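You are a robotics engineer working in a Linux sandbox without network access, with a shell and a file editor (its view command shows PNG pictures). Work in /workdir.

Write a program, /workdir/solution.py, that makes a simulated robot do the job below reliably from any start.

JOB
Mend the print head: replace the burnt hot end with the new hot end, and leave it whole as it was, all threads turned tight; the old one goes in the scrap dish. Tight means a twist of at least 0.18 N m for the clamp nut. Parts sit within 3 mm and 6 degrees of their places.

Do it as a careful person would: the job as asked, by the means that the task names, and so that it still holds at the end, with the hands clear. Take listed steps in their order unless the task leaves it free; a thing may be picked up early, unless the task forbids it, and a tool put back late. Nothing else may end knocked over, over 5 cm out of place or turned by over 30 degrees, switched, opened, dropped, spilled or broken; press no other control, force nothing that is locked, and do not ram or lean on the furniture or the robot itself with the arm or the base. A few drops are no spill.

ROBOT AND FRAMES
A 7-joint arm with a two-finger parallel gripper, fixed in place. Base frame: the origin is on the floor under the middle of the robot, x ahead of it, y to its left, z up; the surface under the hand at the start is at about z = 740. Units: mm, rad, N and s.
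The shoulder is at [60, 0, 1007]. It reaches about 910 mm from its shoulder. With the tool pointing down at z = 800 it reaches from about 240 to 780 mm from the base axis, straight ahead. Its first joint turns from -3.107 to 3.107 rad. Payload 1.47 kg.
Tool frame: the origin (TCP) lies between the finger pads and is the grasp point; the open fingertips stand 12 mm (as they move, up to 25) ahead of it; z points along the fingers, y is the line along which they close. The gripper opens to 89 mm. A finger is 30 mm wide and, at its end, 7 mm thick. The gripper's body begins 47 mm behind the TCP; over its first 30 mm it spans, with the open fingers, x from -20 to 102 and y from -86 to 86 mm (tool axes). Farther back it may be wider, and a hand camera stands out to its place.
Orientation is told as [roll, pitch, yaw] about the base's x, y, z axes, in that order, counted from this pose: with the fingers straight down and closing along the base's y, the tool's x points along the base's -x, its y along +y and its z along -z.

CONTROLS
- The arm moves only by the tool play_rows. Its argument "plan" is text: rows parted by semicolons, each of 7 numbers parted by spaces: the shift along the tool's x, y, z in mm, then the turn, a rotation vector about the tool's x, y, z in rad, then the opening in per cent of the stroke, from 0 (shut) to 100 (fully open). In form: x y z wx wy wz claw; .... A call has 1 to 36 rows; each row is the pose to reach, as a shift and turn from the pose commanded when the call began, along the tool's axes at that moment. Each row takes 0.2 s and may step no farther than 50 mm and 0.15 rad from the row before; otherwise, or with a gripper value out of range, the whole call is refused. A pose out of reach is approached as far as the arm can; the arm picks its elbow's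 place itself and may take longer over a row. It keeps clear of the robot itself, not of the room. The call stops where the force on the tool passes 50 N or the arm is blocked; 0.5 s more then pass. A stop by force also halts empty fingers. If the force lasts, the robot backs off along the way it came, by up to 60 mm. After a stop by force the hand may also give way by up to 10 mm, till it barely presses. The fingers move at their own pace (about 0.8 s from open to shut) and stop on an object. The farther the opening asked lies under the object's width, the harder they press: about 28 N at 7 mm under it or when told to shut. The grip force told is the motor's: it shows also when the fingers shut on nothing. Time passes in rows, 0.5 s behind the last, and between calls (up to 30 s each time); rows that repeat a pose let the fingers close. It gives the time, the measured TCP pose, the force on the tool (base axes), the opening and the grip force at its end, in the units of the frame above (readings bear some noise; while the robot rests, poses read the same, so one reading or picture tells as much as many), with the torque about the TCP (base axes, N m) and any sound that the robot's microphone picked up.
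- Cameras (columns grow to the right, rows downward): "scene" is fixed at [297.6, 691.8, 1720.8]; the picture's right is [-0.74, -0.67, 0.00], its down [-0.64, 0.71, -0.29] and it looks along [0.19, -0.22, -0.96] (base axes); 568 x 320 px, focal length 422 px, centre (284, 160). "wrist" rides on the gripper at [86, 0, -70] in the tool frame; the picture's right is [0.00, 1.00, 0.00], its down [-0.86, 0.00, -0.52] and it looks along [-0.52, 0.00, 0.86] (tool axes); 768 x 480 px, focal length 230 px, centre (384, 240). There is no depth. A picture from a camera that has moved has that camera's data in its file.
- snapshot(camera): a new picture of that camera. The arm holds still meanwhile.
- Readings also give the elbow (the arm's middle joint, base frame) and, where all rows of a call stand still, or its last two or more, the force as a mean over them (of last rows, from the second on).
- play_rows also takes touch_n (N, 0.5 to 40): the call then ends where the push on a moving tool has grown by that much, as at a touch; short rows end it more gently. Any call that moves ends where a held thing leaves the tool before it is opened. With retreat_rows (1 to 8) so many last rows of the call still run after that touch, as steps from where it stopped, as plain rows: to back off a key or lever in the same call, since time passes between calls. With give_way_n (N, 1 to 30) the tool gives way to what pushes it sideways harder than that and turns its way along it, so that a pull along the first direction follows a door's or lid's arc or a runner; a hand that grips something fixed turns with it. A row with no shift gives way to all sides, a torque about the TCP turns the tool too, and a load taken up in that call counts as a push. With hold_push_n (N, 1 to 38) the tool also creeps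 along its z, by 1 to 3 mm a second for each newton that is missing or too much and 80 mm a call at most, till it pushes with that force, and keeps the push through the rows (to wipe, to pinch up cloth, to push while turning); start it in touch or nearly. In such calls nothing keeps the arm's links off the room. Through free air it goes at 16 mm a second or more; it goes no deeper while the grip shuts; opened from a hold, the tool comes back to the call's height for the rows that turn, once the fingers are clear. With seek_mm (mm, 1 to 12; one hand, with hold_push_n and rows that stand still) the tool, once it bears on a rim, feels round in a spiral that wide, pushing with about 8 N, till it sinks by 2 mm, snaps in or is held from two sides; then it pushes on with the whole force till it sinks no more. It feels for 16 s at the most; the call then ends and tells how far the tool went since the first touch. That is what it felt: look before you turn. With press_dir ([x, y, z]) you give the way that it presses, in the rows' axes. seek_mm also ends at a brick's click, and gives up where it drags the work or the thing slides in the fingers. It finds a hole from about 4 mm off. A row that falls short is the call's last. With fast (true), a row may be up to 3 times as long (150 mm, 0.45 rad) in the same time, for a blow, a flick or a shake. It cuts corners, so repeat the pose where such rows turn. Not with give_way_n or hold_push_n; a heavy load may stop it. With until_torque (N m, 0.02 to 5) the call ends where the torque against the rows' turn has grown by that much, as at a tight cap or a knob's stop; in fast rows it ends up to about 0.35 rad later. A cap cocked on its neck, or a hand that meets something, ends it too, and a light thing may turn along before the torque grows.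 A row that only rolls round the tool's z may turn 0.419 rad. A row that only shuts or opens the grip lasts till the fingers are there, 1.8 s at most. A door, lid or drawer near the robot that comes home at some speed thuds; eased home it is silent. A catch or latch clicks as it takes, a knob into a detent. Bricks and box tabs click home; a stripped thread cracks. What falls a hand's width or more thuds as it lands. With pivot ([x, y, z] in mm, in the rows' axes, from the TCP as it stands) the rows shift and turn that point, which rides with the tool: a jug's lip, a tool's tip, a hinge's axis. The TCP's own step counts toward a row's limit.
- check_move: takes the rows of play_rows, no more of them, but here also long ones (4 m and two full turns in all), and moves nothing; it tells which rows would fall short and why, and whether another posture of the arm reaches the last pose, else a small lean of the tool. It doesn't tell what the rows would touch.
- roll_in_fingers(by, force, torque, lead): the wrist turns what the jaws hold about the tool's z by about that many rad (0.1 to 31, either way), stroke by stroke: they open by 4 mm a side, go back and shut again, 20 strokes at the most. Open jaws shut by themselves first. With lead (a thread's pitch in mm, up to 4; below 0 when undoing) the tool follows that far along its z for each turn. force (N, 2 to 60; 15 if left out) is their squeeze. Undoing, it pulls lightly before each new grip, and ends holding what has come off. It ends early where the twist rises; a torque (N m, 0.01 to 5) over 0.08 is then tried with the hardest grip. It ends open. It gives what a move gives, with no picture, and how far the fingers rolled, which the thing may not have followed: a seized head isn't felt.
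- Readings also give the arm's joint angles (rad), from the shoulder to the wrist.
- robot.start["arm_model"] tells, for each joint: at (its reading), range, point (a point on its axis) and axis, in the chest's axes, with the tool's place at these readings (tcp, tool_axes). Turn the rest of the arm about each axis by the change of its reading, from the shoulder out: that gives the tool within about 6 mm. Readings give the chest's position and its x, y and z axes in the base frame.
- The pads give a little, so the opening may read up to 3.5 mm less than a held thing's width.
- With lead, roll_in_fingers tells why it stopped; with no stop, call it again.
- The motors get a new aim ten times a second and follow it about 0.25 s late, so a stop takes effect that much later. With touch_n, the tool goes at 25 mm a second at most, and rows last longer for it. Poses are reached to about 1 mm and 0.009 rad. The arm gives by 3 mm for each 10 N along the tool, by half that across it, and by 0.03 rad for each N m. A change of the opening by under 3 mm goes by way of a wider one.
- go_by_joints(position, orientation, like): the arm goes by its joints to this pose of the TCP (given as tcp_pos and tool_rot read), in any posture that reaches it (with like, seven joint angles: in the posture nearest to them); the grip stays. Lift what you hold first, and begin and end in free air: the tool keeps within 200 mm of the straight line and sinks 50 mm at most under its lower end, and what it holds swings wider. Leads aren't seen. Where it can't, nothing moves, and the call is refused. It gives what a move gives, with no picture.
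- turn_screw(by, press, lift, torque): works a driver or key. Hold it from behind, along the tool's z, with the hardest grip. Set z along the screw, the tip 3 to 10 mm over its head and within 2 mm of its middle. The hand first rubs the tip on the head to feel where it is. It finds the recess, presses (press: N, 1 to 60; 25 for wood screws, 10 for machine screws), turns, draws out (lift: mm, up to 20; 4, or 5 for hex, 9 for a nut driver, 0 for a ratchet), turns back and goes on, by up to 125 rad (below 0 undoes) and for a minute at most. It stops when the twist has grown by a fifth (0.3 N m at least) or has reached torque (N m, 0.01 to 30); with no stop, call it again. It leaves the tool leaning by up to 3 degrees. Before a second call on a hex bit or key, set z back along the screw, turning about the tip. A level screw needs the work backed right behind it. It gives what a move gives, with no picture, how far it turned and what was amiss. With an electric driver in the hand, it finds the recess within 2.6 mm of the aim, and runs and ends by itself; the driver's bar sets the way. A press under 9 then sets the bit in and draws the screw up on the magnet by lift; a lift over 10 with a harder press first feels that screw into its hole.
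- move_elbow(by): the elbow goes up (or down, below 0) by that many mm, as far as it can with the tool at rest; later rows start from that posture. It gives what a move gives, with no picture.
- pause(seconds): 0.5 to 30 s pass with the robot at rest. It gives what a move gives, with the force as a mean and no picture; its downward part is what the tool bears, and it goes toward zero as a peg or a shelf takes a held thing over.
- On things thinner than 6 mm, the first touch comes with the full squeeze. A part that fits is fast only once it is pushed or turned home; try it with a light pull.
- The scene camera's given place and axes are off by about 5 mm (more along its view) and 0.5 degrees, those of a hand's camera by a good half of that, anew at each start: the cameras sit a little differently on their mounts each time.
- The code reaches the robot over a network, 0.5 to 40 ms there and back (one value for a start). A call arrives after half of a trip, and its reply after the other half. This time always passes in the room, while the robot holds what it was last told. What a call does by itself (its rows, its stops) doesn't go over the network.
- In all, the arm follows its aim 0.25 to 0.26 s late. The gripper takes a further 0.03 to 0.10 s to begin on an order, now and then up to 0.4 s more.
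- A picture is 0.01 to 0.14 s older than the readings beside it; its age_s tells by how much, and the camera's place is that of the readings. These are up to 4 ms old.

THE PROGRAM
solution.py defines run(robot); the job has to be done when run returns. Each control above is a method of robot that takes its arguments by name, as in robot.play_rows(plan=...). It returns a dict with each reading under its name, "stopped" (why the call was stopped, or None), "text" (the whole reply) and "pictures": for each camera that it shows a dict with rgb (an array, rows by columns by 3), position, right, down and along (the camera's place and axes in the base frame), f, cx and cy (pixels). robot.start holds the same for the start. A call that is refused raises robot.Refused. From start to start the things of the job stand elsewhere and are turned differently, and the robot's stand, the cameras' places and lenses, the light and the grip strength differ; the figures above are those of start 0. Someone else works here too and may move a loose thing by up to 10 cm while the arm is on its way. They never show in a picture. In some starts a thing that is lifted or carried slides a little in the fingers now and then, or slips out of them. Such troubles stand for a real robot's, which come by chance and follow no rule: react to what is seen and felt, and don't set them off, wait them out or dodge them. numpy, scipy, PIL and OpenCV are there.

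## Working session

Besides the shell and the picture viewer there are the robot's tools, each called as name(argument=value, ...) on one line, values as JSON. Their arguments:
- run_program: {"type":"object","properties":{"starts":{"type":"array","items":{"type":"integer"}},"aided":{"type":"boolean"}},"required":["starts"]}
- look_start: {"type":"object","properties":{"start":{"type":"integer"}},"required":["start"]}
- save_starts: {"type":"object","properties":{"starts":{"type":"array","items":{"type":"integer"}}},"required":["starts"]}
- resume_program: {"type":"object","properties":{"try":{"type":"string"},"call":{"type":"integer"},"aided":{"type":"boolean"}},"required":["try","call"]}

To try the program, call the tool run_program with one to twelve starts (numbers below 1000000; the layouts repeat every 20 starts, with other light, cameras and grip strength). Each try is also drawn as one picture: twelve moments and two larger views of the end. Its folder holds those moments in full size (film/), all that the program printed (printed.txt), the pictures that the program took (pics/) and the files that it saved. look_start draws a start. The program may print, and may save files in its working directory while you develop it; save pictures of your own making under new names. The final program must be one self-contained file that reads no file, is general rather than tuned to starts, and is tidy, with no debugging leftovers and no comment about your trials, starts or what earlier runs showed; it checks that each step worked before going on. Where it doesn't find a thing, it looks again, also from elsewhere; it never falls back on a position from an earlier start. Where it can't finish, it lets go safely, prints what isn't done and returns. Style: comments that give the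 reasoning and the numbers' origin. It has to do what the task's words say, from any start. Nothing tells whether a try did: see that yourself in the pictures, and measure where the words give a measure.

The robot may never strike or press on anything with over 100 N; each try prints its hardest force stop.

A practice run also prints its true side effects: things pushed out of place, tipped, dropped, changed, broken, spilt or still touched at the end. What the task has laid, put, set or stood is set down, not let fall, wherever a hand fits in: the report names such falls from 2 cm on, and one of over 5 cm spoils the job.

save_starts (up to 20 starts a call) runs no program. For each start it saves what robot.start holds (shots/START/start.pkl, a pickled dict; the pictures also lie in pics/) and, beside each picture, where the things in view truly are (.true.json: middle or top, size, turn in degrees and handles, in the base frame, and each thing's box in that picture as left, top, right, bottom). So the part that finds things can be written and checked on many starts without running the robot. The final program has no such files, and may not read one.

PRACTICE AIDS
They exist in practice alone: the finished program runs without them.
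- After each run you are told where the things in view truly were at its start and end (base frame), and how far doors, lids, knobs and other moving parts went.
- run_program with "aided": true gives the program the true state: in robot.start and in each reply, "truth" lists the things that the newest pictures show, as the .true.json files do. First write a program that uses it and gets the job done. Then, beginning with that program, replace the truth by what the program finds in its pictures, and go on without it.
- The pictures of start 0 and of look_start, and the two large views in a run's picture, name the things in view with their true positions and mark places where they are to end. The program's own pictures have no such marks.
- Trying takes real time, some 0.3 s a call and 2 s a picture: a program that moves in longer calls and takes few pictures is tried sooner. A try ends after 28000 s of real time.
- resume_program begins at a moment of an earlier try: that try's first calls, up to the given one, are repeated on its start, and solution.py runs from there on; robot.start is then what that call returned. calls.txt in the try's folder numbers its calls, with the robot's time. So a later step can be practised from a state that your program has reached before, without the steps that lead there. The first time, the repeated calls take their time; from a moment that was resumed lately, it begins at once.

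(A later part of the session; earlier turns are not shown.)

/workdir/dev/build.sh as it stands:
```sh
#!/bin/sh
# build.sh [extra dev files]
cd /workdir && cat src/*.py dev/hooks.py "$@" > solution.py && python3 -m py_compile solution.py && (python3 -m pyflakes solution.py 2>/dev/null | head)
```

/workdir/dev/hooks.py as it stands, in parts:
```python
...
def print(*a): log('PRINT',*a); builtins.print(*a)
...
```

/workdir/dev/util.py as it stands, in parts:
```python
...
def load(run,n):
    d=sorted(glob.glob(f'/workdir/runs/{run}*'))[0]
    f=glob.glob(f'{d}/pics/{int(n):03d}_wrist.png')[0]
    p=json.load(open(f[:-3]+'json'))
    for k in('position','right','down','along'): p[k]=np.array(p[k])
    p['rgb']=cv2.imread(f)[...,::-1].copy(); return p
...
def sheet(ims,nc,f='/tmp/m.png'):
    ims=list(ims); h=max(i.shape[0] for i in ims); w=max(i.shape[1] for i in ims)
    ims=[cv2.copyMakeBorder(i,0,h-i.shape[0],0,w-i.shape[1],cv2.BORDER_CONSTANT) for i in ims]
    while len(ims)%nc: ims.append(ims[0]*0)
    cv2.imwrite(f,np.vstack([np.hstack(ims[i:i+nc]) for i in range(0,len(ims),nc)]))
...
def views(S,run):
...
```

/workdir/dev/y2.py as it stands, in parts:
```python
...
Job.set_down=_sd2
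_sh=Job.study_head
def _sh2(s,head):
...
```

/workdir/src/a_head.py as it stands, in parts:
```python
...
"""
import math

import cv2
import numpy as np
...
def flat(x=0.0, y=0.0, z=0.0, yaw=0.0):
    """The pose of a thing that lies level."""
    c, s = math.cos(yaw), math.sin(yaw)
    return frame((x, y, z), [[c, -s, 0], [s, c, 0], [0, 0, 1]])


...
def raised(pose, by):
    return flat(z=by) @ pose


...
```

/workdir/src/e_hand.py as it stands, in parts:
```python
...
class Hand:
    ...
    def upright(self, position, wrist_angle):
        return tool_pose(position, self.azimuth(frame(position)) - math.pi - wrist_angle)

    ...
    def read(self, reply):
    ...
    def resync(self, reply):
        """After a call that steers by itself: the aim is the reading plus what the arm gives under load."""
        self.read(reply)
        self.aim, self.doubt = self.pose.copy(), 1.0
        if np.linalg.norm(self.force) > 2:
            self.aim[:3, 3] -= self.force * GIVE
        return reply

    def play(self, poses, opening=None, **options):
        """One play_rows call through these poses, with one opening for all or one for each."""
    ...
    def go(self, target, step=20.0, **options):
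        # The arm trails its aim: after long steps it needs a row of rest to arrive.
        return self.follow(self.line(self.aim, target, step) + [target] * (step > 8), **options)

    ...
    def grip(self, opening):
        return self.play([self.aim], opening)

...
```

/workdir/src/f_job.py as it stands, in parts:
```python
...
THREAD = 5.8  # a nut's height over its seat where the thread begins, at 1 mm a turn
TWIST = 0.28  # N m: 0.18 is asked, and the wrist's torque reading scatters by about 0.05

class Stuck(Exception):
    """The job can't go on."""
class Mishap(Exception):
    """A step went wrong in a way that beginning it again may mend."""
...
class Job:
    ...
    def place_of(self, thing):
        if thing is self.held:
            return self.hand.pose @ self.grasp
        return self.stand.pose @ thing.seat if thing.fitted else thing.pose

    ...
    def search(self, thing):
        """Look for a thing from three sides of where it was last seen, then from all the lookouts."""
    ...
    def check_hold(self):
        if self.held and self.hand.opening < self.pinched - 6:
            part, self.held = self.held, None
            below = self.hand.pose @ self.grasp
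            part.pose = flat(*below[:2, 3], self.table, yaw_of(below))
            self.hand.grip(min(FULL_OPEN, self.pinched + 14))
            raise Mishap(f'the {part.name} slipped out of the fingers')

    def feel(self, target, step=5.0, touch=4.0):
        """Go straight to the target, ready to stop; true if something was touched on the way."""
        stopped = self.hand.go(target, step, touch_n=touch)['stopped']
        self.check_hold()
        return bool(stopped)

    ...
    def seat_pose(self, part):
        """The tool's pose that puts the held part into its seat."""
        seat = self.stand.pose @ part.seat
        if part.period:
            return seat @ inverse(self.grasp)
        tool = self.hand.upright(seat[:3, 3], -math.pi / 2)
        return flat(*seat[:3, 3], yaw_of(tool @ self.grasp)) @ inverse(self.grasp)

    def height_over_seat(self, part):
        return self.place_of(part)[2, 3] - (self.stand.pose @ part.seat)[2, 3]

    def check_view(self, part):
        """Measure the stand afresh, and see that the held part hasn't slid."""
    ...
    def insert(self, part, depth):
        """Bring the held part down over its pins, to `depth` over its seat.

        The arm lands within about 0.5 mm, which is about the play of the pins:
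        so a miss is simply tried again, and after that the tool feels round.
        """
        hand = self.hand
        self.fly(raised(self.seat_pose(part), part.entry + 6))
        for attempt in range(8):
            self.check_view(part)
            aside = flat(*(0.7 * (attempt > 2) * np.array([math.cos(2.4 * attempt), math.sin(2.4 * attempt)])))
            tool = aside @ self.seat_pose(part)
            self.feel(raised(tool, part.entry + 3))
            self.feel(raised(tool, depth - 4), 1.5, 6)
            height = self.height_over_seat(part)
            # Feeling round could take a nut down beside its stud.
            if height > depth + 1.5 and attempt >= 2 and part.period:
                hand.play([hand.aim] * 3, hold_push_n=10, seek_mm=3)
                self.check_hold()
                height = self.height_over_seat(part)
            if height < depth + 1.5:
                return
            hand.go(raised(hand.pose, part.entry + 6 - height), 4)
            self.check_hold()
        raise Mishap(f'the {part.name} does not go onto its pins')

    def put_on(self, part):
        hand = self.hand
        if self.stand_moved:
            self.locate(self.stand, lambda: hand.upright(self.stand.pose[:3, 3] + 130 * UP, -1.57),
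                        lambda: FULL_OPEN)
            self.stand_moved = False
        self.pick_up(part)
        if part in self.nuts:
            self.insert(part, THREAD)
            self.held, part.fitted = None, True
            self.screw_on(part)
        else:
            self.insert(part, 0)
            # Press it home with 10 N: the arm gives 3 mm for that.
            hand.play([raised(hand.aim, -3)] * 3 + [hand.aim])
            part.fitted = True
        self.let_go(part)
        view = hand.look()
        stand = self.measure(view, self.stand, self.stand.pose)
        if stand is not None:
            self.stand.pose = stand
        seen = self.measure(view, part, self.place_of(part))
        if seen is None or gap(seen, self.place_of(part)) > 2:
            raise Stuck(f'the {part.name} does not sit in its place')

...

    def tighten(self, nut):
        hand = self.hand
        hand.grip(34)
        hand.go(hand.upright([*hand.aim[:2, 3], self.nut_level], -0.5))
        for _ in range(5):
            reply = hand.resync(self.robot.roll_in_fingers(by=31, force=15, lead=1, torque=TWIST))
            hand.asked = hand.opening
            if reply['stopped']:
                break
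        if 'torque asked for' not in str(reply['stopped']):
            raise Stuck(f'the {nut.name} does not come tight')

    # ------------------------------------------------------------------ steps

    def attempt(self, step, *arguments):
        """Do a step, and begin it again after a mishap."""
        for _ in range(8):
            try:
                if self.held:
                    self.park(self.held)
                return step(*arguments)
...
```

```bash
cd /workdir && python3 - <<'E'
p='src/f_job.py'; s=open(p).read()
def rep(a,b):
    global s
    assert s.count(a)==1,a
    s=s.replace(a,b)
rep("TWIST = 0.28  # N m: 0.18 is asked, and the wrist's torque reading scatters by about 0.05",
    "TWIST = 0.36  # N m: twice the 0.18 asked, since a turn ends on a peak of the twist, not on its mean")
old=s[s.index("    def tighten(self"):s.index("    # ------------------------------------------------------------------ steps")]
rep(old,'''    def tighten(self, nut):
        """Turn on till the twist has been reached twice, so that no single jolt passes for it."""
        hand, twists = self.hand, []
        hand.grip(34)
        for _ in range(8):
            hand.go(hand.upright([*self.place_of(nut)[:2, 3], self.nut_level], -0.5))
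            reply = hand.resync(self.robot.roll_in_fingers(by=31, force=15, lead=1, torque=TWIST))
            hand.asked, why = hand.opening, reply['stopped'] or ''
            slip = re.search(r'about ([\\d.]+) N m', why)  # a weak grip slips first, and tells at what twist
            if 'hold nothing' in why:
                raise Mishap(f'the {nut.name} is not on its stud')
            twists.append(TWIST if 'torque asked for' in why else float(slip[1]) if slip else 0)
            if sum(twist > 0.7 * TWIST for twist in twists) == 2:
                return
        raise Stuck(f'the {nut.name} does not come tight')

''')
old=s[s.index("        for attempt in range(8):\n            self.check_view"):s.index("    def put_on(self")]
rep(old,'''        for attempt in range(12):
            self.check_view(part)
            aside = flat(yaw=2.4 * attempt)[:2, 0] * (attempt > 2)  # 1 mm, each time another way
            tool = flat(*aside) @ self.seat_pose(part)
            self.feel(raised(tool, part.entry + 3))
            self.feel(raised(tool, depth - 4), 1.5, 6)
            height = self.height_over_seat(part)
            if height > depth + 1.5 and part.period:  # a nut is neither pushed nor slid off its stud
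                if height < part.entry - 1.5 and part is not self.cowl:  # on the pins, but binding
                    hand.play([hand.aim] * 8, hold_push_n=12, give_way_n=2)
                elif attempt % 4 == 3:
                    hand.play([hand.aim] * 3, hold_push_n=10, seek_mm=3)
                self.check_hold()
                height = self.height_over_seat(part)
            if height < depth + 1.5:
                return
            hand.go(raised(hand.aim, part.entry + 6 - height), 4)
            self.check_hold()
        raise Mishap(f'the {part.name} does not go onto its pins')

''')
open(p,'w').write(s)
p='src/a_head.py'; s=open(p).read()
rep("import math\n","import math\nimport re\n")
open(p,'w').write(s)
# dev: drop the twist probe, keep arrival and in-hand logging
s=open('dev/y2.py').read(); s=s[:s.index('_sh=Job.study_head')]; open('dev/y2.py','w').write(s)
E
dev/build.sh dev/y2.py
```

```text
(no output)
```

run_program(starts=[20,21,22,24,26,27,28,30,34,35,38,39], aided=true)

```text
start 20: the program ran to its end; ended at 699 s after 263 calls; force stops 0; side effects: none; picture: runs/018_start20/film.png
truly, at the start (base frame, mm): print head stand middle [444.0, 488.0, 765.0], turned -101.0 degrees; new hot end middle [647.0, 585.0, 747.0], turned -164.0 degrees; clamp bar middle [444.0, 488.0, 780.0], turned -101.0 degrees; cooling fan middle [444.0, 488.0, 785.0], turned -101.0 degrees; fan cowl middle [444.0, 488.0, 779.0], turned -101.0 degrees; burnt hot end middle [434.0, 489.0, 765.0], turned -101.0 degrees; dish top [494.0, 288.0, 744.0], turned -131.0 degrees; scrap dish middle [494.0, 288.0, 754.0], turned -131.0 degrees; print head leaflet middle [656.0, 219.0, 873.0], turned -136.0 degrees
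truly, at the end (base frame, mm): print head stand middle [443.0, 487.0, 765.0], turned -101.0 degrees; new hot end middle [433.0, 490.0, 765.0], turned -101.0 degrees; clamp bar middle [443.0, 488.0, 780.0], turned -101.0 degrees; cooling fan middle [443.0, 488.0, 785.0], turned -101.0 degrees; fan cowl middle [443.0, 487.0, 779.0], turned -101.0 degrees; burnt hot end middle [493.0, 289.0, 751.0], turned -41.0 degrees; dish top [494.0, 288.0, 744.0], turned -131.0 degrees; scrap dish middle [494.0, 288.0, 754.0], turned -131.0 degrees; print head leaflet middle [656.0, 219.0, 873.0], turned -136.0 degrees; short spacer middle [675.0, 753.0, 745.0], turned -135.0 degrees; short spacer middle [711.0, 718.0, 745.0], turned -135.0 degrees; long spacer middle [746.0, 683.0, 751.0], turned -135.0 degrees; thumb nut middle [785.0, 644.0, 747.0], turned -135.0 degrees; pillar middle [710.0, 789.0, 757.0], turned -135.0 degrees; pillar middle [746.0, 753.0, 757.0], turned -135.0 degrees; pillar middle [781.0, 718.0, 757.0], turned -135.0 degrees
The new hot end is in, the head is whole and tight, and the burnt one is in the scrap dish.

start 21: the program ran to its end; ended at 775 s after 249 calls; force stops 0; side effects: none; picture: runs/018_start21/film.png
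truly, at the start (base frame, mm): print head stand middle [527.0, 13.0, 765.0], turned -126.0 degrees; new hot end middle [529.0, 304.0, 747.0], turned -122.0 degrees; cooling fan middle [527.0, 13.0, 785.0], turned -126.0 degrees; fan cowl middle [527.0, 13.0, 779.0], turned -126.0 degrees; burnt hot end middle [519.0, 19.0, 765.0], turned -126.0 degrees; dish top [687.0, -32.0, 744.0], turned -87.0 degrees; scrap dish middle [687.0, -32.0, 754.0], turned -87.0 degrees; short spacer middle [495.0, 460.0, 745.0], turned -90.0 degrees; short spacer middle [545.0, 460.0, 745.0], turned -90.0 degrees; long spacer middle [595.0, 460.0, 751.0], turned -90.0 degrees; pillar middle [495.0, 510.0, 757.0], turned -90.0 degrees; print head leaflet middle [855.0, 56.0, 873.0], turned -89.0 degrees; pillar middle [545.0, 510.0, 757.0], turned -90.0 degrees
truly, at the end (base frame, mm): print head stand middle [526.0, 13.0, 765.0], turned -126.0 degrees; new hot end middle [518.0, 19.0, 765.0], turned -125.0 degrees; clamp bar middle [526.0, 14.0, 780.0], turned -126.0 degrees; cooling fan middle [525.0, 14.0, 785.0], turned -126.0 degrees; fan cowl middle [526.0, 13.0, 779.0], turned -126.0 degrees; burnt hot end middle [689.0, -32.0, 751.0], turned -177.0 degrees; dish top [687.0, -32.0, 744.0], turned -87.0 degrees; scrap dish middle [687.0, -32.0, 754.0], turned -87.0 degrees; print head leaflet middle [855.0, 56.0, 873.0], turned -89.0 degrees
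The new hot end is in, the head is whole and tight, and the burnt one is in the scrap dish.

start 22: the program ran to its end; ended at 128 s after 70 calls; force stops 0; side effects: none; picture: runs/018_start22/film.png
truly, at the start (base frame, mm): print head stand middle [602.0, -74.0, 765.0], turned -99.0 degrees; new hot end middle [536.0, 239.0, 747.0], turned 75.0 degrees; clamp bar middle [602.0, -74.0, 780.0], turned -99.0 degrees; cooling fan middle [602.0, -74.0, 785.0], turned -99.0 degrees; fan cowl middle [602.0, -74.0, 779.0], turned -99.0 degrees; burnt hot end middle [593.0, -72.0, 765.0], turned -99.0 degrees; dish top [791.0, -44.0, 744.0], turned -88.0 degrees
truly, at the end (base frame, mm): print head stand middle [602.0, -74.0, 765.0], turned -99.0 degrees; new hot end middle [536.0, 239.0, 747.0], turned 75.0 degrees; clamp bar middle [602.0, -74.0, 780.0], turned -99.0 degrees; cooling fan middle [602.0, -74.0, 785.0], turned -99.0 degrees; fan cowl middle [602.0, -74.0, 780.0], turned -98.0 degrees; burnt hot end middle [593.0, -72.0, 765.0], turned -99.0 degrees; dish top [791.0, -44.0, 744.0], turned -88.0 degrees
Trying again: the cowl slipped out of the fingers.
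Trying again: the fingers met something beside the cowl.
Trying again: the fingers met something beside the cowl.
Trying again: the fingers met something beside the cowl.
Trying again: the fingers met something beside the cowl.
Stopped: the cowl is nowhere to be seen. Not done: take off the cowl; take off the fan; take off the first nut; take off the second nut; take off the clamp bar; put the burnt hot end into the scrap dish; fit the new hot end; fit the clamp bar; fit the first nut; fit the second nut; fit the fan; fit the cowl.

start 24: the program ran to its end; ended at 80 s after 47 calls; force stops 0; side effects: none; picture: runs/018_start24/film.png
truly, at the start (base frame, mm): print head stand middle [463.0, 393.0, 765.0], turned -56.0 degrees; new hot end middle [507.0, 563.0, 747.0], turned 129.0 degrees; clamp bar middle [463.0, 393.0, 780.0], turned -56.0 degrees; cooling fan middle [463.0, 393.0, 785.0], turned -56.0 degrees; fan cowl middle [463.0, 393.0, 779.0], turned -56.0 degrees; burnt hot end middle [455.0, 387.0, 765.0], turned -56.0 degrees; dish top [651.0, 273.0, 744.0], turned -70.0 degrees
truly, at the end (base frame, mm): print head stand middle [463.0, 393.0, 765.0], turned -56.0 degrees; new hot end middle [507.0, 563.0, 747.0], turned 129.0 degrees; clamp bar middle [463.0, 393.0, 780.0], turned -56.0 degrees; cooling fan middle [463.0, 393.0, 785.0], turned -56.0 degrees; fan cowl middle [463.0, 393.0, 780.0], turned -55.0 degrees; burnt hot end middle [455.0, 387.0, 765.0], turned -56.0 degrees; dish top [651.0, 273.0, 744.0], turned -70.0 degrees; scrap dish middle [651.0, 273.0, 754.0], turned -70.0 degrees; short spacer middle [495.0, 760.0, 745.0], turned -90.0 degrees; short spacer middle [545.0, 760.0, 745.0],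 turned -90.0 degrees
Trying again: the cowl slipped out of the fingers.
Stopped: the cowl is never where it was just seen. Not done: take off the cowl; take off the fan; take off the first nut; take off the second nut; take off the clamp bar; put the burnt hot end into the scrap dish; fit the new hot end; fit the clamp bar; fit the first nut; fit the second nut; fit the fan; fit the cowl.

start 26: the program ran to its end; ended at 291 s after 136 calls; force stops 0; side effects: none; picture: runs/018_start26/film.png
truly, at the start (base frame, mm): print head stand middle [573.0, 46.0, 765.0], turned -65.0 degrees; new hot end middle [726.0, 319.0, 747.0], turned 171.0 degrees; clamp bar middle [573.0, 46.0, 780.0], turned -65.0 degrees; cooling fan middle [573.0, 46.0, 785.0], turned -65.0 degrees; fan cowl middle [573.0, 46.0, 779.0], turned -65.0 degrees; burnt hot end middle [564.0, 42.0, 765.0], turned -65.0 degrees; dish top [747.0, -16.0, 744.0], turned -103.0 degrees; short spacer middle [595.0, 460.0, 745.0], turned -90.0 degrees; short spacer middle [645.0, 460.0, 745.0], turned -90.0 degrees; pillar middle [595.0, 510.0, 757.0], turned -90.0 degrees; long spacer middle [695.0, 460.0, 751.0], turned -90.0 degrees; pillar middle [645.0, 510.0, 757.0], turned -90.0 degrees; pillar middle [695.0, 510.0, 757.0], turned -90.0 degrees; thumb nut middle [750.0, 460.0, 747.0], turned -90.0 degrees
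truly, at the end (base frame, mm): print head stand middle [573.0, 46.0, 765.0], turned -65.0 degrees; new hot end middle [726.0, 319.0, 747.0], turned 171.0 degrees; clamp bar middle [622.0, 136.0, 759.0], turned -64.0 degrees; cooling fan middle [678.0, 105.0, 745.0], turned -60.0 degrees; clamp nut middle [433.0, 79.0, 747.0], turned 21.0 degrees; clamp nut middle [546.0, -110.0, 747.0], turned 10.0 degrees; fan cowl middle [445.0, -42.0, 761.0], turned -76.0 degrees; burnt hot end middle [564.0, 42.0, 765.0], turned -65.0 degrees; dish top [747.0, -16.0, 744.0], turned -103.0 degrees; scrap dish middle [747.0, -16.0, 754.0], turned -103.0 degrees; print head leaflet middle [968.0, 101.0, 873.0], turned -89.0 degrees; long spacer middle [695.0, 460.0, 751.0], turned -90.0 degrees; thumb nut middle [750.0, 460.0, 747.0], turned -90.0 degrees; pillar middle [595.0, 510.0, 757.0], turned -90.0 degrees; pillar middle [645.0, 510.0, 757.0], turned -90.0 degrees; pillar middle [695.0, 510.0, 757.0], turned -90.0 degrees
Trying again: the clamp bar slipped out of the fingers.
Trying again: the fingers met something beside the clamp bar.
Trying again: the fingers met something beside the clamp bar.
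Trying again: the fingers met something beside the clamp bar.
Trying again: the fingers met something beside the clamp bar.
Trying again: the fingers met something beside the clamp bar.
Trying again: the fingers met something beside the clamp bar.
Trying again: the fingers met something beside the clamp bar.
Stopped: the same step keeps going wrong. Not done: take off the clamp bar; put the burnt hot end into the scrap dish; fit the new hot end; fit the clamp bar; fit the first nut; fit the second nut; fit the fan; fit the cowl.

start 27: the program ran to its end; ended at 673 s after 251 calls; force stops 0; side effects: none; picture: runs/018_start27/film.png
truly, at the start (base frame, mm): print head stand middle [492.0, 137.0, 765.0], turned -72.0 degrees; new hot end middle [678.0, 94.0, 747.0], turned -160.0 degrees; clamp bar middle [492.0, 137.0, 780.0], turned -72.0 degrees; cooling fan middle [493.0, 137.0, 785.0], turned -72.0 degrees; fan cowl middle [492.0, 137.0, 779.0], turned -72.0 degrees; burnt hot end middle [483.0, 134.0, 765.0], turned -72.0 degrees; dish top [578.0, -90.0, 744.0], turned -64.0 degrees; scrap dish middle [578.0, -90.0, 754.0], turned -64.0 degrees; print head leaflet middle [855.0, 26.0, 873.0], turned -91.0 degrees
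truly, at the end (base frame, mm): print head stand middle [492.0, 137.0, 765.0], turned -72.0 degrees; new hot end middle [483.0, 134.0, 765.0], turned -73.0 degrees; clamp bar middle [492.0, 138.0, 780.0], turned -72.0 degrees; cooling fan middle [493.0, 138.0, 785.0], turned -72.0 degrees; fan cowl middle [492.0, 137.0, 779.0], turned -72.0 degrees; burnt hot end middle [579.0, -89.0, 751.0], turned 26.0 degrees; dish top [578.0, -90.0, 744.0], turned -64.0 degrees; scrap dish middle [578.0, -90.0, 754.0], turned -64.0 degrees; long spacer middle [595.0, 410.0, 751.0], turned -90.0 degrees; thumb nut middle [650.0, 410.0, 747.0], turned -90.0 degrees; print head leaflet middle [855.0, 26.0, 873.0], turned -91.0 degrees; pillar middle [645.0, 460.0, 757.0], turned -90.0 degrees; thumb nut middle [700.0, 455.0, 747.0], turned -90.0 degrees
The new hot end is in, the head is whole and tight, and the burnt one is in the scrap dish.

start 28: the program ran to its end; ended at 769 s after 264 calls; force stops 0; side effects: none; picture: runs/018_start28/film.png
truly, at the start (base frame, mm): print head stand middle [701.0, 105.0, 765.0], turned -126.0 degrees; new hot end middle [527.0, 67.0, 747.0], turned 137.0 degrees; cooling fan middle [701.0, 105.0, 785.0], turned -126.0 degrees; fan cowl middle [701.0, 105.0, 779.0], turned -126.0 degrees; burnt hot end middle [694.0, 111.0, 765.0], turned -126.0 degrees; dish top [732.0, -104.0, 744.0], turned -103.0 degrees; short spacer middle [545.0, 410.0, 745.0], turned -90.0 degrees; pillar middle [545.0, 460.0, 757.0], turned -90.0 degrees; short spacer middle [595.0, 410.0, 745.0], turned -90.0 degrees; pillar middle [595.0, 460.0, 757.0], turned -90.0 degrees; long spacer middle [645.0, 410.0, 751.0], turned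 -90.0 degrees; pillar middle [645.0, 460.0, 757.0], turned -90.0 degrees; thumb nut middle [700.0, 410.0, 747.0], turned -90.0 degrees; pillar middle [695.0, 460.0, 757.0], turned -90.0 degrees
truly, at the end (base frame, mm): print head stand middle [701.0, 105.0, 765.0], turned -126.0 degrees; new hot end middle [693.0, 111.0, 765.0], turned -127.0 degrees; clamp bar middle [700.0, 105.0, 780.0], turned -127.0 degrees; cooling fan middle [701.0, 105.0, 785.0], turned -126.0 degrees; fan cowl middle [701.0, 105.0, 779.0], turned -126.0 degrees; burnt hot end middle [731.0, -104.0, 751.0], turned -13.0 degrees; dish top [732.0, -104.0, 744.0], turned -103.0 degrees; print head leaflet middle [920.0, 34.0, 873.0], turned -90.0 degrees; scrap dish middle [732.0, -104.0, 754.0], turned -103.0 degrees; thumb nut middle [700.0, 410.0, 747.0], turned -90.0 degrees; long spacer middle [645.0, 410.0, 751.0], turned -90.0 degrees; short spacer middle [595.0, 410.0, 745.0], turned -90.0 degrees; short spacer middle [545.0, 410.0, 745.0], turned -90.0 degrees; pillar middle [695.0, 460.0, 757.0], turned -90.0 degrees; thumb nut middle [750.0, 455.0, 747.0], turned -90.0 degrees; pillar middle [645.0, 460.0, 757.0], turned -90.0 degrees
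The new hot end is in, the head is whole and tight, and the burnt one is in the scrap dish.

start 30: the program ran to its end; ended at 691 s after 268 calls; force stops 0; side effects: none; picture: runs/018_start30/film.png
truly, at the start (base frame, mm): print head stand middle [570.0, 192.0, 765.0], turned -73.0 degrees; new hot end middle [768.0, 405.0, 747.0], turned -34.0 degrees; clamp bar middle [570.0, 192.0, 780.0], turned -73.0 degrees; cooling fan middle [570.0, 192.0, 785.0], turned -73.0 degrees; fan cowl middle [570.0, 192.0, 779.0], turned -73.0 degrees; burnt hot end middle [561.0, 189.0, 765.0], turned -73.0 degrees; dish top [724.0, 49.0, 744.0], turned -93.0 degrees; short spacer middle [545.0, 510.0, 745.0], turned -90.0 degrees; short spacer middle [595.0, 510.0, 745.0], turned -90.0 degrees; pillar middle [545.0, 560.0, 757.0], turned -90.0 degrees; long spacer middle [645.0, 510.0, 751.0], turned -90.0 degrees; pillar middle [595.0, 560.0, 757.0], turned -90.0 degrees; pillar middle [645.0, 560.0, 757.0], turned -90.0 degrees; thumb nut middle [700.0, 510.0, 747.0], turned -90.0 degrees; pillar middle [695.0, 560.0, 757.0], turned -90.0 degrees
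truly, at the end (base frame, mm): print head stand middle [569.0, 191.0, 765.0], turned -73.0 degrees; new hot end middle [560.0, 188.0, 765.0], turned -72.0 degrees; clamp bar middle [569.0, 192.0, 780.0], turned -73.0 degrees; cooling fan middle [569.0, 191.0, 785.0], turned -73.0 degrees; fan cowl middle [569.0, 191.0, 779.0], turned -73.0 degrees; burnt hot end middle [722.0, 51.0, 751.0], turned -4.0 degrees; dish top [724.0, 49.0, 744.0], turned -93.0 degrees; scrap dish middle [724.0, 49.0, 754.0], turned -93.0 degrees; print head leaflet middle [905.0, 103.0, 873.0], turned -90.0 degrees; short spacer middle [545.0, 510.0, 745.0], turned -90.0 degrees; short spacer middle [595.0, 510.0, 745.0], turned -90.0 degrees; long spacer middle [645.0, 510.0, 751.0], turned -90.0 degrees; thumb nut middle [700.0, 510.0, 747.0], turned -90.0 degrees; pillar middle [545.0, 560.0, 757.0], turned -90.0 degrees; pillar middle [595.0, 560.0, 757.0], turned -90.0 degrees; pillar middle [645.0, 560.0, 757.0], turned -90.0 degrees
The new hot end is in, the head is whole and tight, and the burnt one is in the scrap dish.

start 34: the program ran to its end; ended at 807 s after 260 calls; force stops 0; side effects: none; picture: runs/018_start34/film.png
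truly, at the start (base frame, mm): print head stand middle [611.0, 337.0, 765.0], turned -143.0 degrees; new hot end middle [671.0, 179.0, 747.0], turned 92.0 degrees; cooling fan middle [611.0, 337.0, 785.0], turned -143.0 degrees; fan cowl middle [611.0, 337.0, 779.0], turned -143.0 degrees; burnt hot end middle [605.0, 345.0, 765.0], turned -143.0 degrees; dish top [648.0, 26.0, 744.0], turned -108.0 degrees; scrap dish middle [648.0, 26.0, 754.0], turned -108.0 degrees
truly, at the end (base frame, mm): print head stand middle [610.0, 337.0, 765.0], turned -144.0 degrees; new hot end middle [604.0, 345.0, 765.0], turned -144.0 degrees; clamp bar middle [610.0, 337.0, 780.0], turned -144.0 degrees; cooling fan middle [610.0, 338.0, 785.0], turned -144.0 degrees; fan cowl middle [610.0, 337.0, 779.0], turned -144.0 degrees; burnt hot end middle [647.0, 26.0, 751.0], turned -18.0 degrees; dish top [648.0, 26.0, 744.0], turned -108.0 degrees; long spacer middle [645.0, 560.0, 751.0], turned -90.0 degrees; short spacer middle [595.0, 560.0, 745.0], turned -90.0 degrees; short spacer middle [545.0, 560.0, 745.0], turned -90.0 degrees; thumb nut middle [700.0, 560.0, 747.0], turned -90.0 degrees; pillar middle [595.0, 610.0, 757.0], turned -90.0 degrees; pillar middle [645.0, 610.0, 757.0], turned -90.0 degrees; pillar middle [545.0, 610.0, 757.0], turned -90.0 degrees; pillar middle [695.0, 610.0, 757.0], turned -90.0 degrees; thumb nut middle [750.0, 605.0, 747.0], turned -90.0 degrees
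The new hot end is in, the head is whole and tight, and the burnt one is in the scrap dish.

start 35: the program ran to its end; ended at 617 s after 245 calls; force stops 0; side effects: none; picture: runs/018_start35/film.png
truly, at the start (base frame, mm): print head stand middle [538.0, 91.0, 765.0], turned -121.0 degrees; new hot end middle [520.0, 260.0, 747.0], turned -54.0 degrees; clamp bar middle [538.0, 91.0, 780.0], turned -121.0 degrees; cooling fan middle [538.0, 91.0, 785.0], turned -121.0 degrees; fan cowl middle [538.0, 91.0, 779.0], turned -121.0 degrees; burnt hot end middle [530.0, 96.0, 765.0], turned -121.0 degrees; dish top [634.0, -190.0, 744.0], turned -110.0 degrees; short spacer middle [495.0, 360.0, 745.0], turned -90.0 degrees; pillar middle [495.0, 410.0, 757.0], turned -90.0 degrees; short spacer middle [545.0, 360.0, 745.0], turned -90.0 degrees; pillar middle [545.0, 410.0, 757.0], turned -90.0 degrees; long spacer middle [595.0, 360.0, 751.0], turned -90.0 degrees; pillar middle [595.0, 410.0, 757.0], turned -90.0 degrees; thumb nut middle [650.0, 360.0, 747.0], turned -90.0 degrees; pillar middle [645.0, 410.0, 757.0], turned -90.0 degrees
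truly, at the end (base frame, mm): print head stand middle [538.0, 92.0, 765.0], turned -121.0 degrees; new hot end middle [529.0, 97.0, 765.0], turned -121.0 degrees; clamp bar middle [537.0, 91.0, 780.0], turned -121.0 degrees; cooling fan middle [537.0, 92.0, 785.0], turned -120.0 degrees; fan cowl middle [538.0, 92.0, 779.0], turned -121.0 degrees; burnt hot end middle [632.0, -189.0, 751.0], turned -20.0 degrees; dish top [634.0, -190.0, 744.0], turned -110.0 degrees; short spacer middle [545.0, 360.0, 745.0], turned -90.0 degrees; long spacer middle [595.0, 360.0, 751.0], turned -90.0 degrees; short spacer middle [495.0, 360.0, 745.0], turned -90.0 degrees; thumb nut middle [650.0, 360.0, 747.0], turned -90.0 degrees; scrap dish middle [634.0, -190.0, 754.0], turned -110.0 degrees; pillar middle [545.0, 410.0, 757.0], turned -90.0 degrees; pillar middle [495.0, 410.0, 757.0], turned -90.0 degrees; pillar middle [595.0, 410.0, 757.0], turned -90.0 degrees; print head leaflet middle [871.0, -54.0, 873.0], turned -89.0 degrees
The new hot end is in, the head is whole and tight, and the burnt one is in the scrap dish.

start 38: the program ran to its end; ended at 642 s after 247 calls; force stops 0; side effects: none; picture: runs/018_start38/film.png
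truly, at the start (base frame, mm): print head stand middle [662.0, 206.0, 765.0], turned -109.0 degrees; new hot end middle [483.0, 164.0, 747.0], turned 154.0 degrees; clamp bar middle [662.0, 206.0, 780.0], turned -109.0 degrees; cooling fan middle [662.0, 206.0, 785.0], turned -109.0 degrees; fan cowl middle [662.0, 206.0, 779.0], turned -109.0 degrees; burnt hot end middle [653.0, 209.0, 765.0], turned -109.0 degrees; dish top [676.0, -100.0, 744.0], turned -122.0 degrees
truly, at the end (base frame, mm): print head stand middle [662.0, 206.0, 765.0], turned -109.0 degrees; new hot end middle [653.0, 210.0, 765.0], turned -109.0 degrees; clamp bar middle [661.0, 207.0, 780.0], turned -109.0 degrees; cooling fan middle [662.0, 206.0, 785.0], turned -109.0 degrees; fan cowl middle [662.0, 206.0, 779.0], turned -109.0 degrees; burnt hot end middle [676.0, -99.0, 751.0], turned -32.0 degrees; dish top [676.0, -100.0, 744.0], turned -122.0 degrees; print head leaflet middle [870.0, 83.0, 873.0], turned -91.0 degrees; thumb nut middle [650.0, 460.0, 747.0], turned -90.0 degrees; long spacer middle [595.0, 460.0, 751.0], turned -90.0 degrees; short spacer middle [545.0, 460.0, 745.0], turned -90.0 degrees; pillar middle [645.0, 510.0, 757.0], turned -90.0 degrees; thumb nut middle [700.0, 505.0, 747.0], turned -90.0 degrees; short spacer middle [495.0, 460.0, 745.0], turned -90.0 degrees; pillar middle [595.0, 510.0, 757.0], turned -90.0 degrees; scrap dish middle [676.0, -100.0, 754.0], turned -122.0 degrees
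The new hot end is in, the head is whole and tight, and the burnt one is in the scrap dish.

start 39: the program ran to its end; ended at 487 s after 189 calls; force stops 0; side effects: none; picture: runs/018_start39/film.png
truly, at the start (base frame, mm): print head stand middle [598.0, 96.0, 765.0], turned -126.0 degrees; new hot end middle [641.0, 398.0, 747.0], turned 12.0 degrees; clamp bar middle [598.0, 96.0, 780.0], turned -126.0 degrees; cooling fan middle [598.0, 96.0, 785.0], turned -126.0 degrees; fan cowl middle [598.0, 96.0, 779.0], turned -126.0 degrees; burnt hot end middle [590.0, 102.0, 765.0], turned -126.0 degrees; dish top [781.0, 119.0, 744.0], turned -64.0 degrees
truly, at the end (base frame, mm): print head stand middle [598.0, 96.0, 765.0], turned -126.0 degrees; new hot end middle [591.0, 102.0, 765.0], turned -126.0 degrees; clamp bar middle [598.0, 97.0, 780.0], turned -126.0 degrees; cooling fan middle [510.0, -25.0, 745.0], turned -140.0 degrees; clamp nut middle [624.0, 132.0, 787.0], turned -101.0 degrees; clamp nut middle [458.0, 27.0, 747.0], turned -36.0 degrees; fan cowl middle [462.0, 168.0, 761.0], turned -114.0 degrees; burnt hot end middle [784.0, 111.0, 751.0], turned 26.0 degrees; dish top [781.0, 119.0, 744.0], turned -64.0 degrees; scrap dish middle [781.0, 119.0, 754.0], turned -64.0 degrees; print head leaflet middle [983.0, 118.0, 873.0], turned -90.0 degrees; short spacer middle [595.0, 510.0, 745.0], turned -90.0 degrees; long spacer middle [695.0, 510.0, 751.0], turned -90.0 degrees; thumb nut middle [750.0, 510.0, 747.0], turned -90.0 degrees
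Stopped: the first nut does not sit in its place. Not done: fit the first nut; fit the second nut; fit the fan; fit the cowl.
```

```bash
cd /workdir && for s in 22 24 26; do echo == $s; n=$(grep -n "slipped" runs/018_start$s/log.txt | head -1 | cut -d: -f1); sed -n "$((n-7)),$((n+5))p" runs/018_start$s/log.txt | cut -c1-250; done; echo; tail -8 runs/018_start39/log.txt | cut -c1-250; echo; grep -H "left the tool" runs/018*/log.txt | cut -c1-200; grep -H "set down at" runs/018*/log.txt | awk '($NF>1.5||$NF<-1.5)'
```

```text
== 22
[27|41] #13 pick_out new hot end
[27|50]   -> pick_out True [527.02 240.97 740.  ] y75.3 t0.0 (0.8802816901408451, 142)
[27|50]   -> study_head True [602.17 -73.91 740.  ] y-99.0 t0.0 mount [1.36 1.03 2.63] [-0.17  1.77  3.83]
[27|50] #13 take_off cowl
[34|58]   pic16 stand [602.15 -73.9  740.  ] y-99.0 t0.0 d[-0.01 -0.03] ag 0.98/205  TRUE [602.  -74.  739.5] y-99.0 t0 
[34|58]   pic16 cowl [602.13 -73.88 758.  ] y-99.0 t0.0 d[-0.02 -0.02] ag 0.99/148  TRUE [602. -74. 758.] y-99.0 t0 
[38|71]    #20 play_rows {} [603.2, -75.9, 838.4] F [-0.1, -0.4, 0.4] T -0.01 o 43.7 q7 -1.422 heard: pop
[42|72] PRINT Trying again: the cowl slipped out of the fingers.
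[42|72] #21 take_off cowl
[44|78]   pic24 cowl [606.44 -78.67 740.  ] y-98.3 t0.0 d[2.47 3.35] ag 0.60/110  TRUE [602. -74. 759.] y-98.0 t0 
[46|82]    #26 play_rows {'touch_n': 4.0} [607.1, -78.2, 789.5] F [-0.4, -0.2, 1.2] T -0.02 o 70.1 q7 -1.408 stopped in row 6: touch
[48|82] PRINT Trying again: the fingers met something beside the cowl.
[48|82] #26 take_off cowl
== 24
[22|42] #13 pick_out new hot end
[22|47]   -> pick_out True [499.21 556.88 740.  ] y129.0 t0.0 (0.9084507042253521, 142)
[22|47]   -> study_head True [462.55 393.14 740.  ] y-55.8 t0.0 mount [ 0.73 -3.67  0.94] [-1.79  1.74 -1.99]
[22|47] #13 take_off cowl
[29|57]   pic16 stand [462.73 392.9  740.  ] y-55.9 t0.0 d[0.3  0.01] ag 0.96/204  TRUE [463.  393.  739.5] y-56.0 t0 
[29|57]   pic16 cowl [462.86 392.76 758.  ] y-55.9 t0.0 d[0.19 0.03] ag 1.00/148  TRUE [463. 393. 758.] y-56.0 t0 
[33|70]    #20 play_rows {} [463.6, 392.4, 837.9] F [-0.3, -0.1, 0.4] T -0.03 o 44.1 q7 -1.381 heard: pop
[37|71] PRINT Trying again: the cowl slipped out of the fingers.
[37|71] #21 take_off cowl
[40|77]   pic24 cowl [461.4  391.53 740.  ] y-58.7 t0.0 d[-1.08 -2.15] ag 0.23/109 REJECTED TRUE [463. 393. 759.] y-55.0 t0 
[40|77] #24 search cowl
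[42|83] #26 pick_out cowl
[42|83]   -> pick_out True [449.35 363.03 740.  ] y-56.0 t0.0 (0.5444444444444444, 90)
== 26
[237|455]    set down at -0.1
[239|459]   pic91 second nut [ 545.95 -109.46  740.  ] y-48.7 t0.0 d[-0.    0.73] ag 0.90/50  TRUE [ 546. -110.  740.] y10.0 t0 
[239|459] #91 take_off clamp bar
[243|466]   pic94 stand [572.82  46.11 740.  ] y-64.5 t0.0 d[ 0.03 -0.41] ag 0.97/200  TRUE [573.   46.  739.5] y-65.0 t0 
[243|466]   pic94 clamp bar [572.75  46.03 772.  ] y-64.2 t0.0 d[ 0.04 -0.1 ] ag 0.91/170  TRUE [573.  46. 772.] y-64.0 t0 
[248|472] #98 park clamp bar
[248|475]    #99 play_rows {} [622.9, 162.4, 850.5] F [-0.8, 2.6, -0.9] T 0.02 o 33.3 q7 -1.765 stopped in row 7: the held thing left the tool; the commanded pose is now the measured one
[251|476] PRINT Trying again: the clamp bar slipped out of the fingers.
[251|476] #100 take_off clamp bar
[255|480]   pic103 clamp bar [624.6  159.25 740.  ] y-60.0 t0.0 d[ 4.13 -0.  ] ag 0.00/156 REJECTED TRUE [622. 136. 751.] y-64.0 t13 
[255|480] #103 search clamp bar
[258|484] #105 pick_out clamp bar
[258|484]   -> pick_out True [621.09 131.85 740.  ] y-65.1 t0.0 (0.6907894736842105, 152)

[413|760]    stroke 5.60 [624.3 131.8 814.3] F [0.  1.3 4.2] T 0.01 o 25.9 q7 2.793
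[413|760] #179 tighten first nut
[421|819]    #183 roll_in_fingers {'by': 31, 'force': 15, 'lead': 1, 'torque': 0.36} [624.9, 131.8, 812.9] F [0.15, -0.09, 0.04] T -0.03 o 38.3 q7 0.654 fingers rolled: 5.044 | strokes: 5 | stopped: the twist at the wrist rose to the torque asked for
[458|860]    #185 roll_in_fingers {'by': 31, 'force': 15, 'lead': 1, 'torque': 0.36} [623.9, 132.0, 813.5] F [0.09, 0.06, -0.01] T 0.03 o 38.3 q7 1.199 fingers rolled: 1.536 | strokes: 4 | stopped: the twist at the wrist rose to the torque asked for
[484|864]   pic188 stand [597.47  96.2  740.  ] y-126.3 t0.0 d[-0.01 -0.52] ag 0.69/217  TRUE [598.   96.  739.5] y-126.0 t0 
[484|864]   pic188 first nut [623.94 131.   780.  ] y-126.3 t0.0 d[0.29 0.71] ag 0.30/50 REJECTED TRUE [624. 132. 780.] y-101.0 t0 
[484|864] PRINT Stopped: the first nut does not sit in its place. Not done: fit the first nut; fit the second nut; fit the fan; fit the cowl.
[486|866] end

runs/018_start26/log.txt:[248|475]    #99 play_rows {} [622.9, 162.4, 850.5] F [-0.8, 2.6, -0.9] T 0.02 o 33.3 q7 -1.765 stopped in row 7: the held thing left the tool; the commanded pose is now the m
runs/018_start20/log.txt:[156|314]    set down at 1.7
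runs/018_start28/log.txt:[289|548]    set down at 3.2
runs/018_start39/log.txt:[158|314]    set down at 1.6
```

```bash
cd /workdir && for d in runs/018*; do echo -n "${d#runs/018_} "; grep -E "insert|over seat|hold_push" $d/log.txt | awk '/insert/{printf " | %s%s:",$4,$5} /over seat/{gsub(/[][]/," "); printf " (%.1f,%.1f)",sqrt($4*$4+$5*$5),$6} /seek_mm/{printf " SEEK"} /give_way/{printf " PUSH"}'; echo; done; grep -h roll_in runs/018*/log.txt | sed -e 's/.*fingers rolled/rolled/' | cut -c1-110 | awk '{$2="";print}' | sort | uniq -c | sort -rn | head -20
```

```text
start20  | newhot: (0.5,-0.1) | clampbar: (0.7,0.2) | firstnut: (0.3,5.6) | secondnut: (0.3,5.2) | fan: (0.6,-0.2) | cowl: (0.2,-0.0)
start21  | newhot: (0.7,-0.0) | clampbar: (1.3,0.0) | firstnut: (0.3,5.8) | secondnut: (0.3,5.8) | fan: (0.3,-0.3) | cowl: (0.2,0.1)
start22 
start24 
start26 
start27  | newhot: (0.5,-0.0) | clampbar: (0.3,0.1) | firstnut: (0.2,5.5) | secondnut: (0.4,9.9) (0.4,5.4) | fan: (0.5,-0.4) | cowl: (0.1,0.3)
start28  | newhot: (0.6,-0.1) | clampbar: (0.5,-0.2) | firstnut: (0.5,5.7) | secondnut: (0.2,6.1) | fan: (0.6,-0.4) | cowl: (0.3,2.0) (0.3,2.0) (0.9,1.7) (0.9,1.7) (0.9,1.8) (0.9,1.8) (0.7,2.3) SEEK (0.8,0.4)
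start30  | newhot: (1.5,9.0) (1.5,9.0) (0.5,0.3) | clampbar: (0.6,-0.3) | firstnut: (0.3,5.4) | secondnut: (0.6,5.9) | fan: (0.4,7.1) (0.4,7.1) (0.6,-0.5) | cowl: (0.4,0.3)
start34  | newhot: (0.8,0.0) | clampbar: (0.6,0.0) | firstnut: (0.7,5.6) | secondnut: (0.5,6.1) | fan: (0.7,-0.2) | cowl: (0.5,0.3)
start35  | newhot: (0.4,-0.4) | clampbar: (0.5,-0.1) | firstnut: (0.3,5.7) | secondnut: (0.2,5.6) | fan: (0.8,-0.3) | cowl: (0.4,0.3)
start38  | newhot: (0.2,0.4) | clampbar: (0.4,-0.1) | firstnut: (0.8,5.5) | secondnut: (0.2,5.6) | fan: (0.5,-0.2) | cowl: (0.2,0.2)
start39  | newhot: (1.7,9.2) (1.7,9.2) (0.5,0.0) | clampbar: (0.7,0.1) | firstnut: (0.2,5.7)
     13 rolled:  | strokes: 4 | stopped: the twist at the wrist rose to the torque asked for
      8 rolled:  | strokes: 5 | stopped: the twist at the wrist rose to the torque asked for
      7 rolled:  | strokes: 2 | stopped: the twist at the wrist rose to the torque asked for
      3 rolled:  | strokes: 6 | stopped: the twist at the wrist rose to the torque asked for
      2 rolled:  | strokes: 9 | stopped: the twist at the wrist rose to the torque asked for
      2 rolled:  | strokes: 10
      1 rolled:  | strokes: 8 | stopped: the twist at the wrist rose to the torque asked for
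      1 rolled:  | strokes: 8
```

```bash
cd /workdir && python3 - <<'E'
import pickle
V=pickle.load(open('runs/018_start26/views.pkl','rb'))
for t in V[-1]['truth']:
    if t['name'] in('clamp bar','cooling fan','print head stand','clamp nut','scrap dish','print head leaflet','fan cowl','burnt hot end'): print(t)
print([v['n'] for v in V[-14:]])
E
python3 - <<'E'
import sys; sys.path.insert(0,'/workdir/dev')
from util import *
ims=[cv2.imread(f'/workdir/runs/{r}/v{n:03d}.png') for r,n in(('018_start26',103),('018_start26',105),('018_start39',188),('018_start24',26))]
sheet(ims,2)
E
```

```text
{'name': 'print head stand', 'centre': [573.0, 46.0, 765.0], 'size': [170.0, 120.0, 51.0], 'yaw': -65.0, 'tilt': 0, 'foot_top_z': [740.0, 791.0]}
{'name': 'clamp bar', 'centre': [622.0, 136.0, 759.0], 'size': [116.0, 46.0, 16.0], 'yaw': -64.0, 'tilt': 13, 'foot_top_z': [740.0, 777.0]}
{'name': 'cooling fan', 'centre': [678.0, 105.0, 745.0], 'size': [40.0, 40.0, 10.0], 'yaw': -60.0, 'tilt': 0, 'foot_top_z': [740.0, 750.0]}
{'name': 'clamp nut', 'centre': [433.0, 79.0, 747.0], 'size': [26.0, 26.0, 14.0], 'yaw': 21.0, 'tilt': 0, 'foot_top_z': [740.0, 754.0]}
{'name': 'fan cowl', 'centre': [445.0, -42.0, 761.0], 'size': [127.0, 56.0, 42.0], 'yaw': -76.0, 'tilt': 0, 'foot_top_z': [740.0, 782.0]}
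{'name': 'burnt hot end', 'centre': [564.0, 42.0, 765.0], 'size': [30.0, 79.0, 14.0], 'yaw': -65.0, 'tilt': 0, 'foot_top_z': [758.0, 772.0]}
{'name': 'scrap dish', 'centre': [747.0, -16.0, 754.0], 'size': [125.0, 85.0, 28.0], 'yaw': -103.0, 'tilt': 0, 'foot_top_z': [740.0, 768.0]}
{'name': 'print head leaflet', 'centre': [968.0, 101.0, 873.0], 'size': [420.0, 193.0, 265.0], 'yaw': -89.0, 'tilt': 0, 'foot_top_z': [740.0, 1005.0]}
[67, 69, 86, 91, 94, 103, 105, 109, 113, 117, 121, 125, 129, 133]
```

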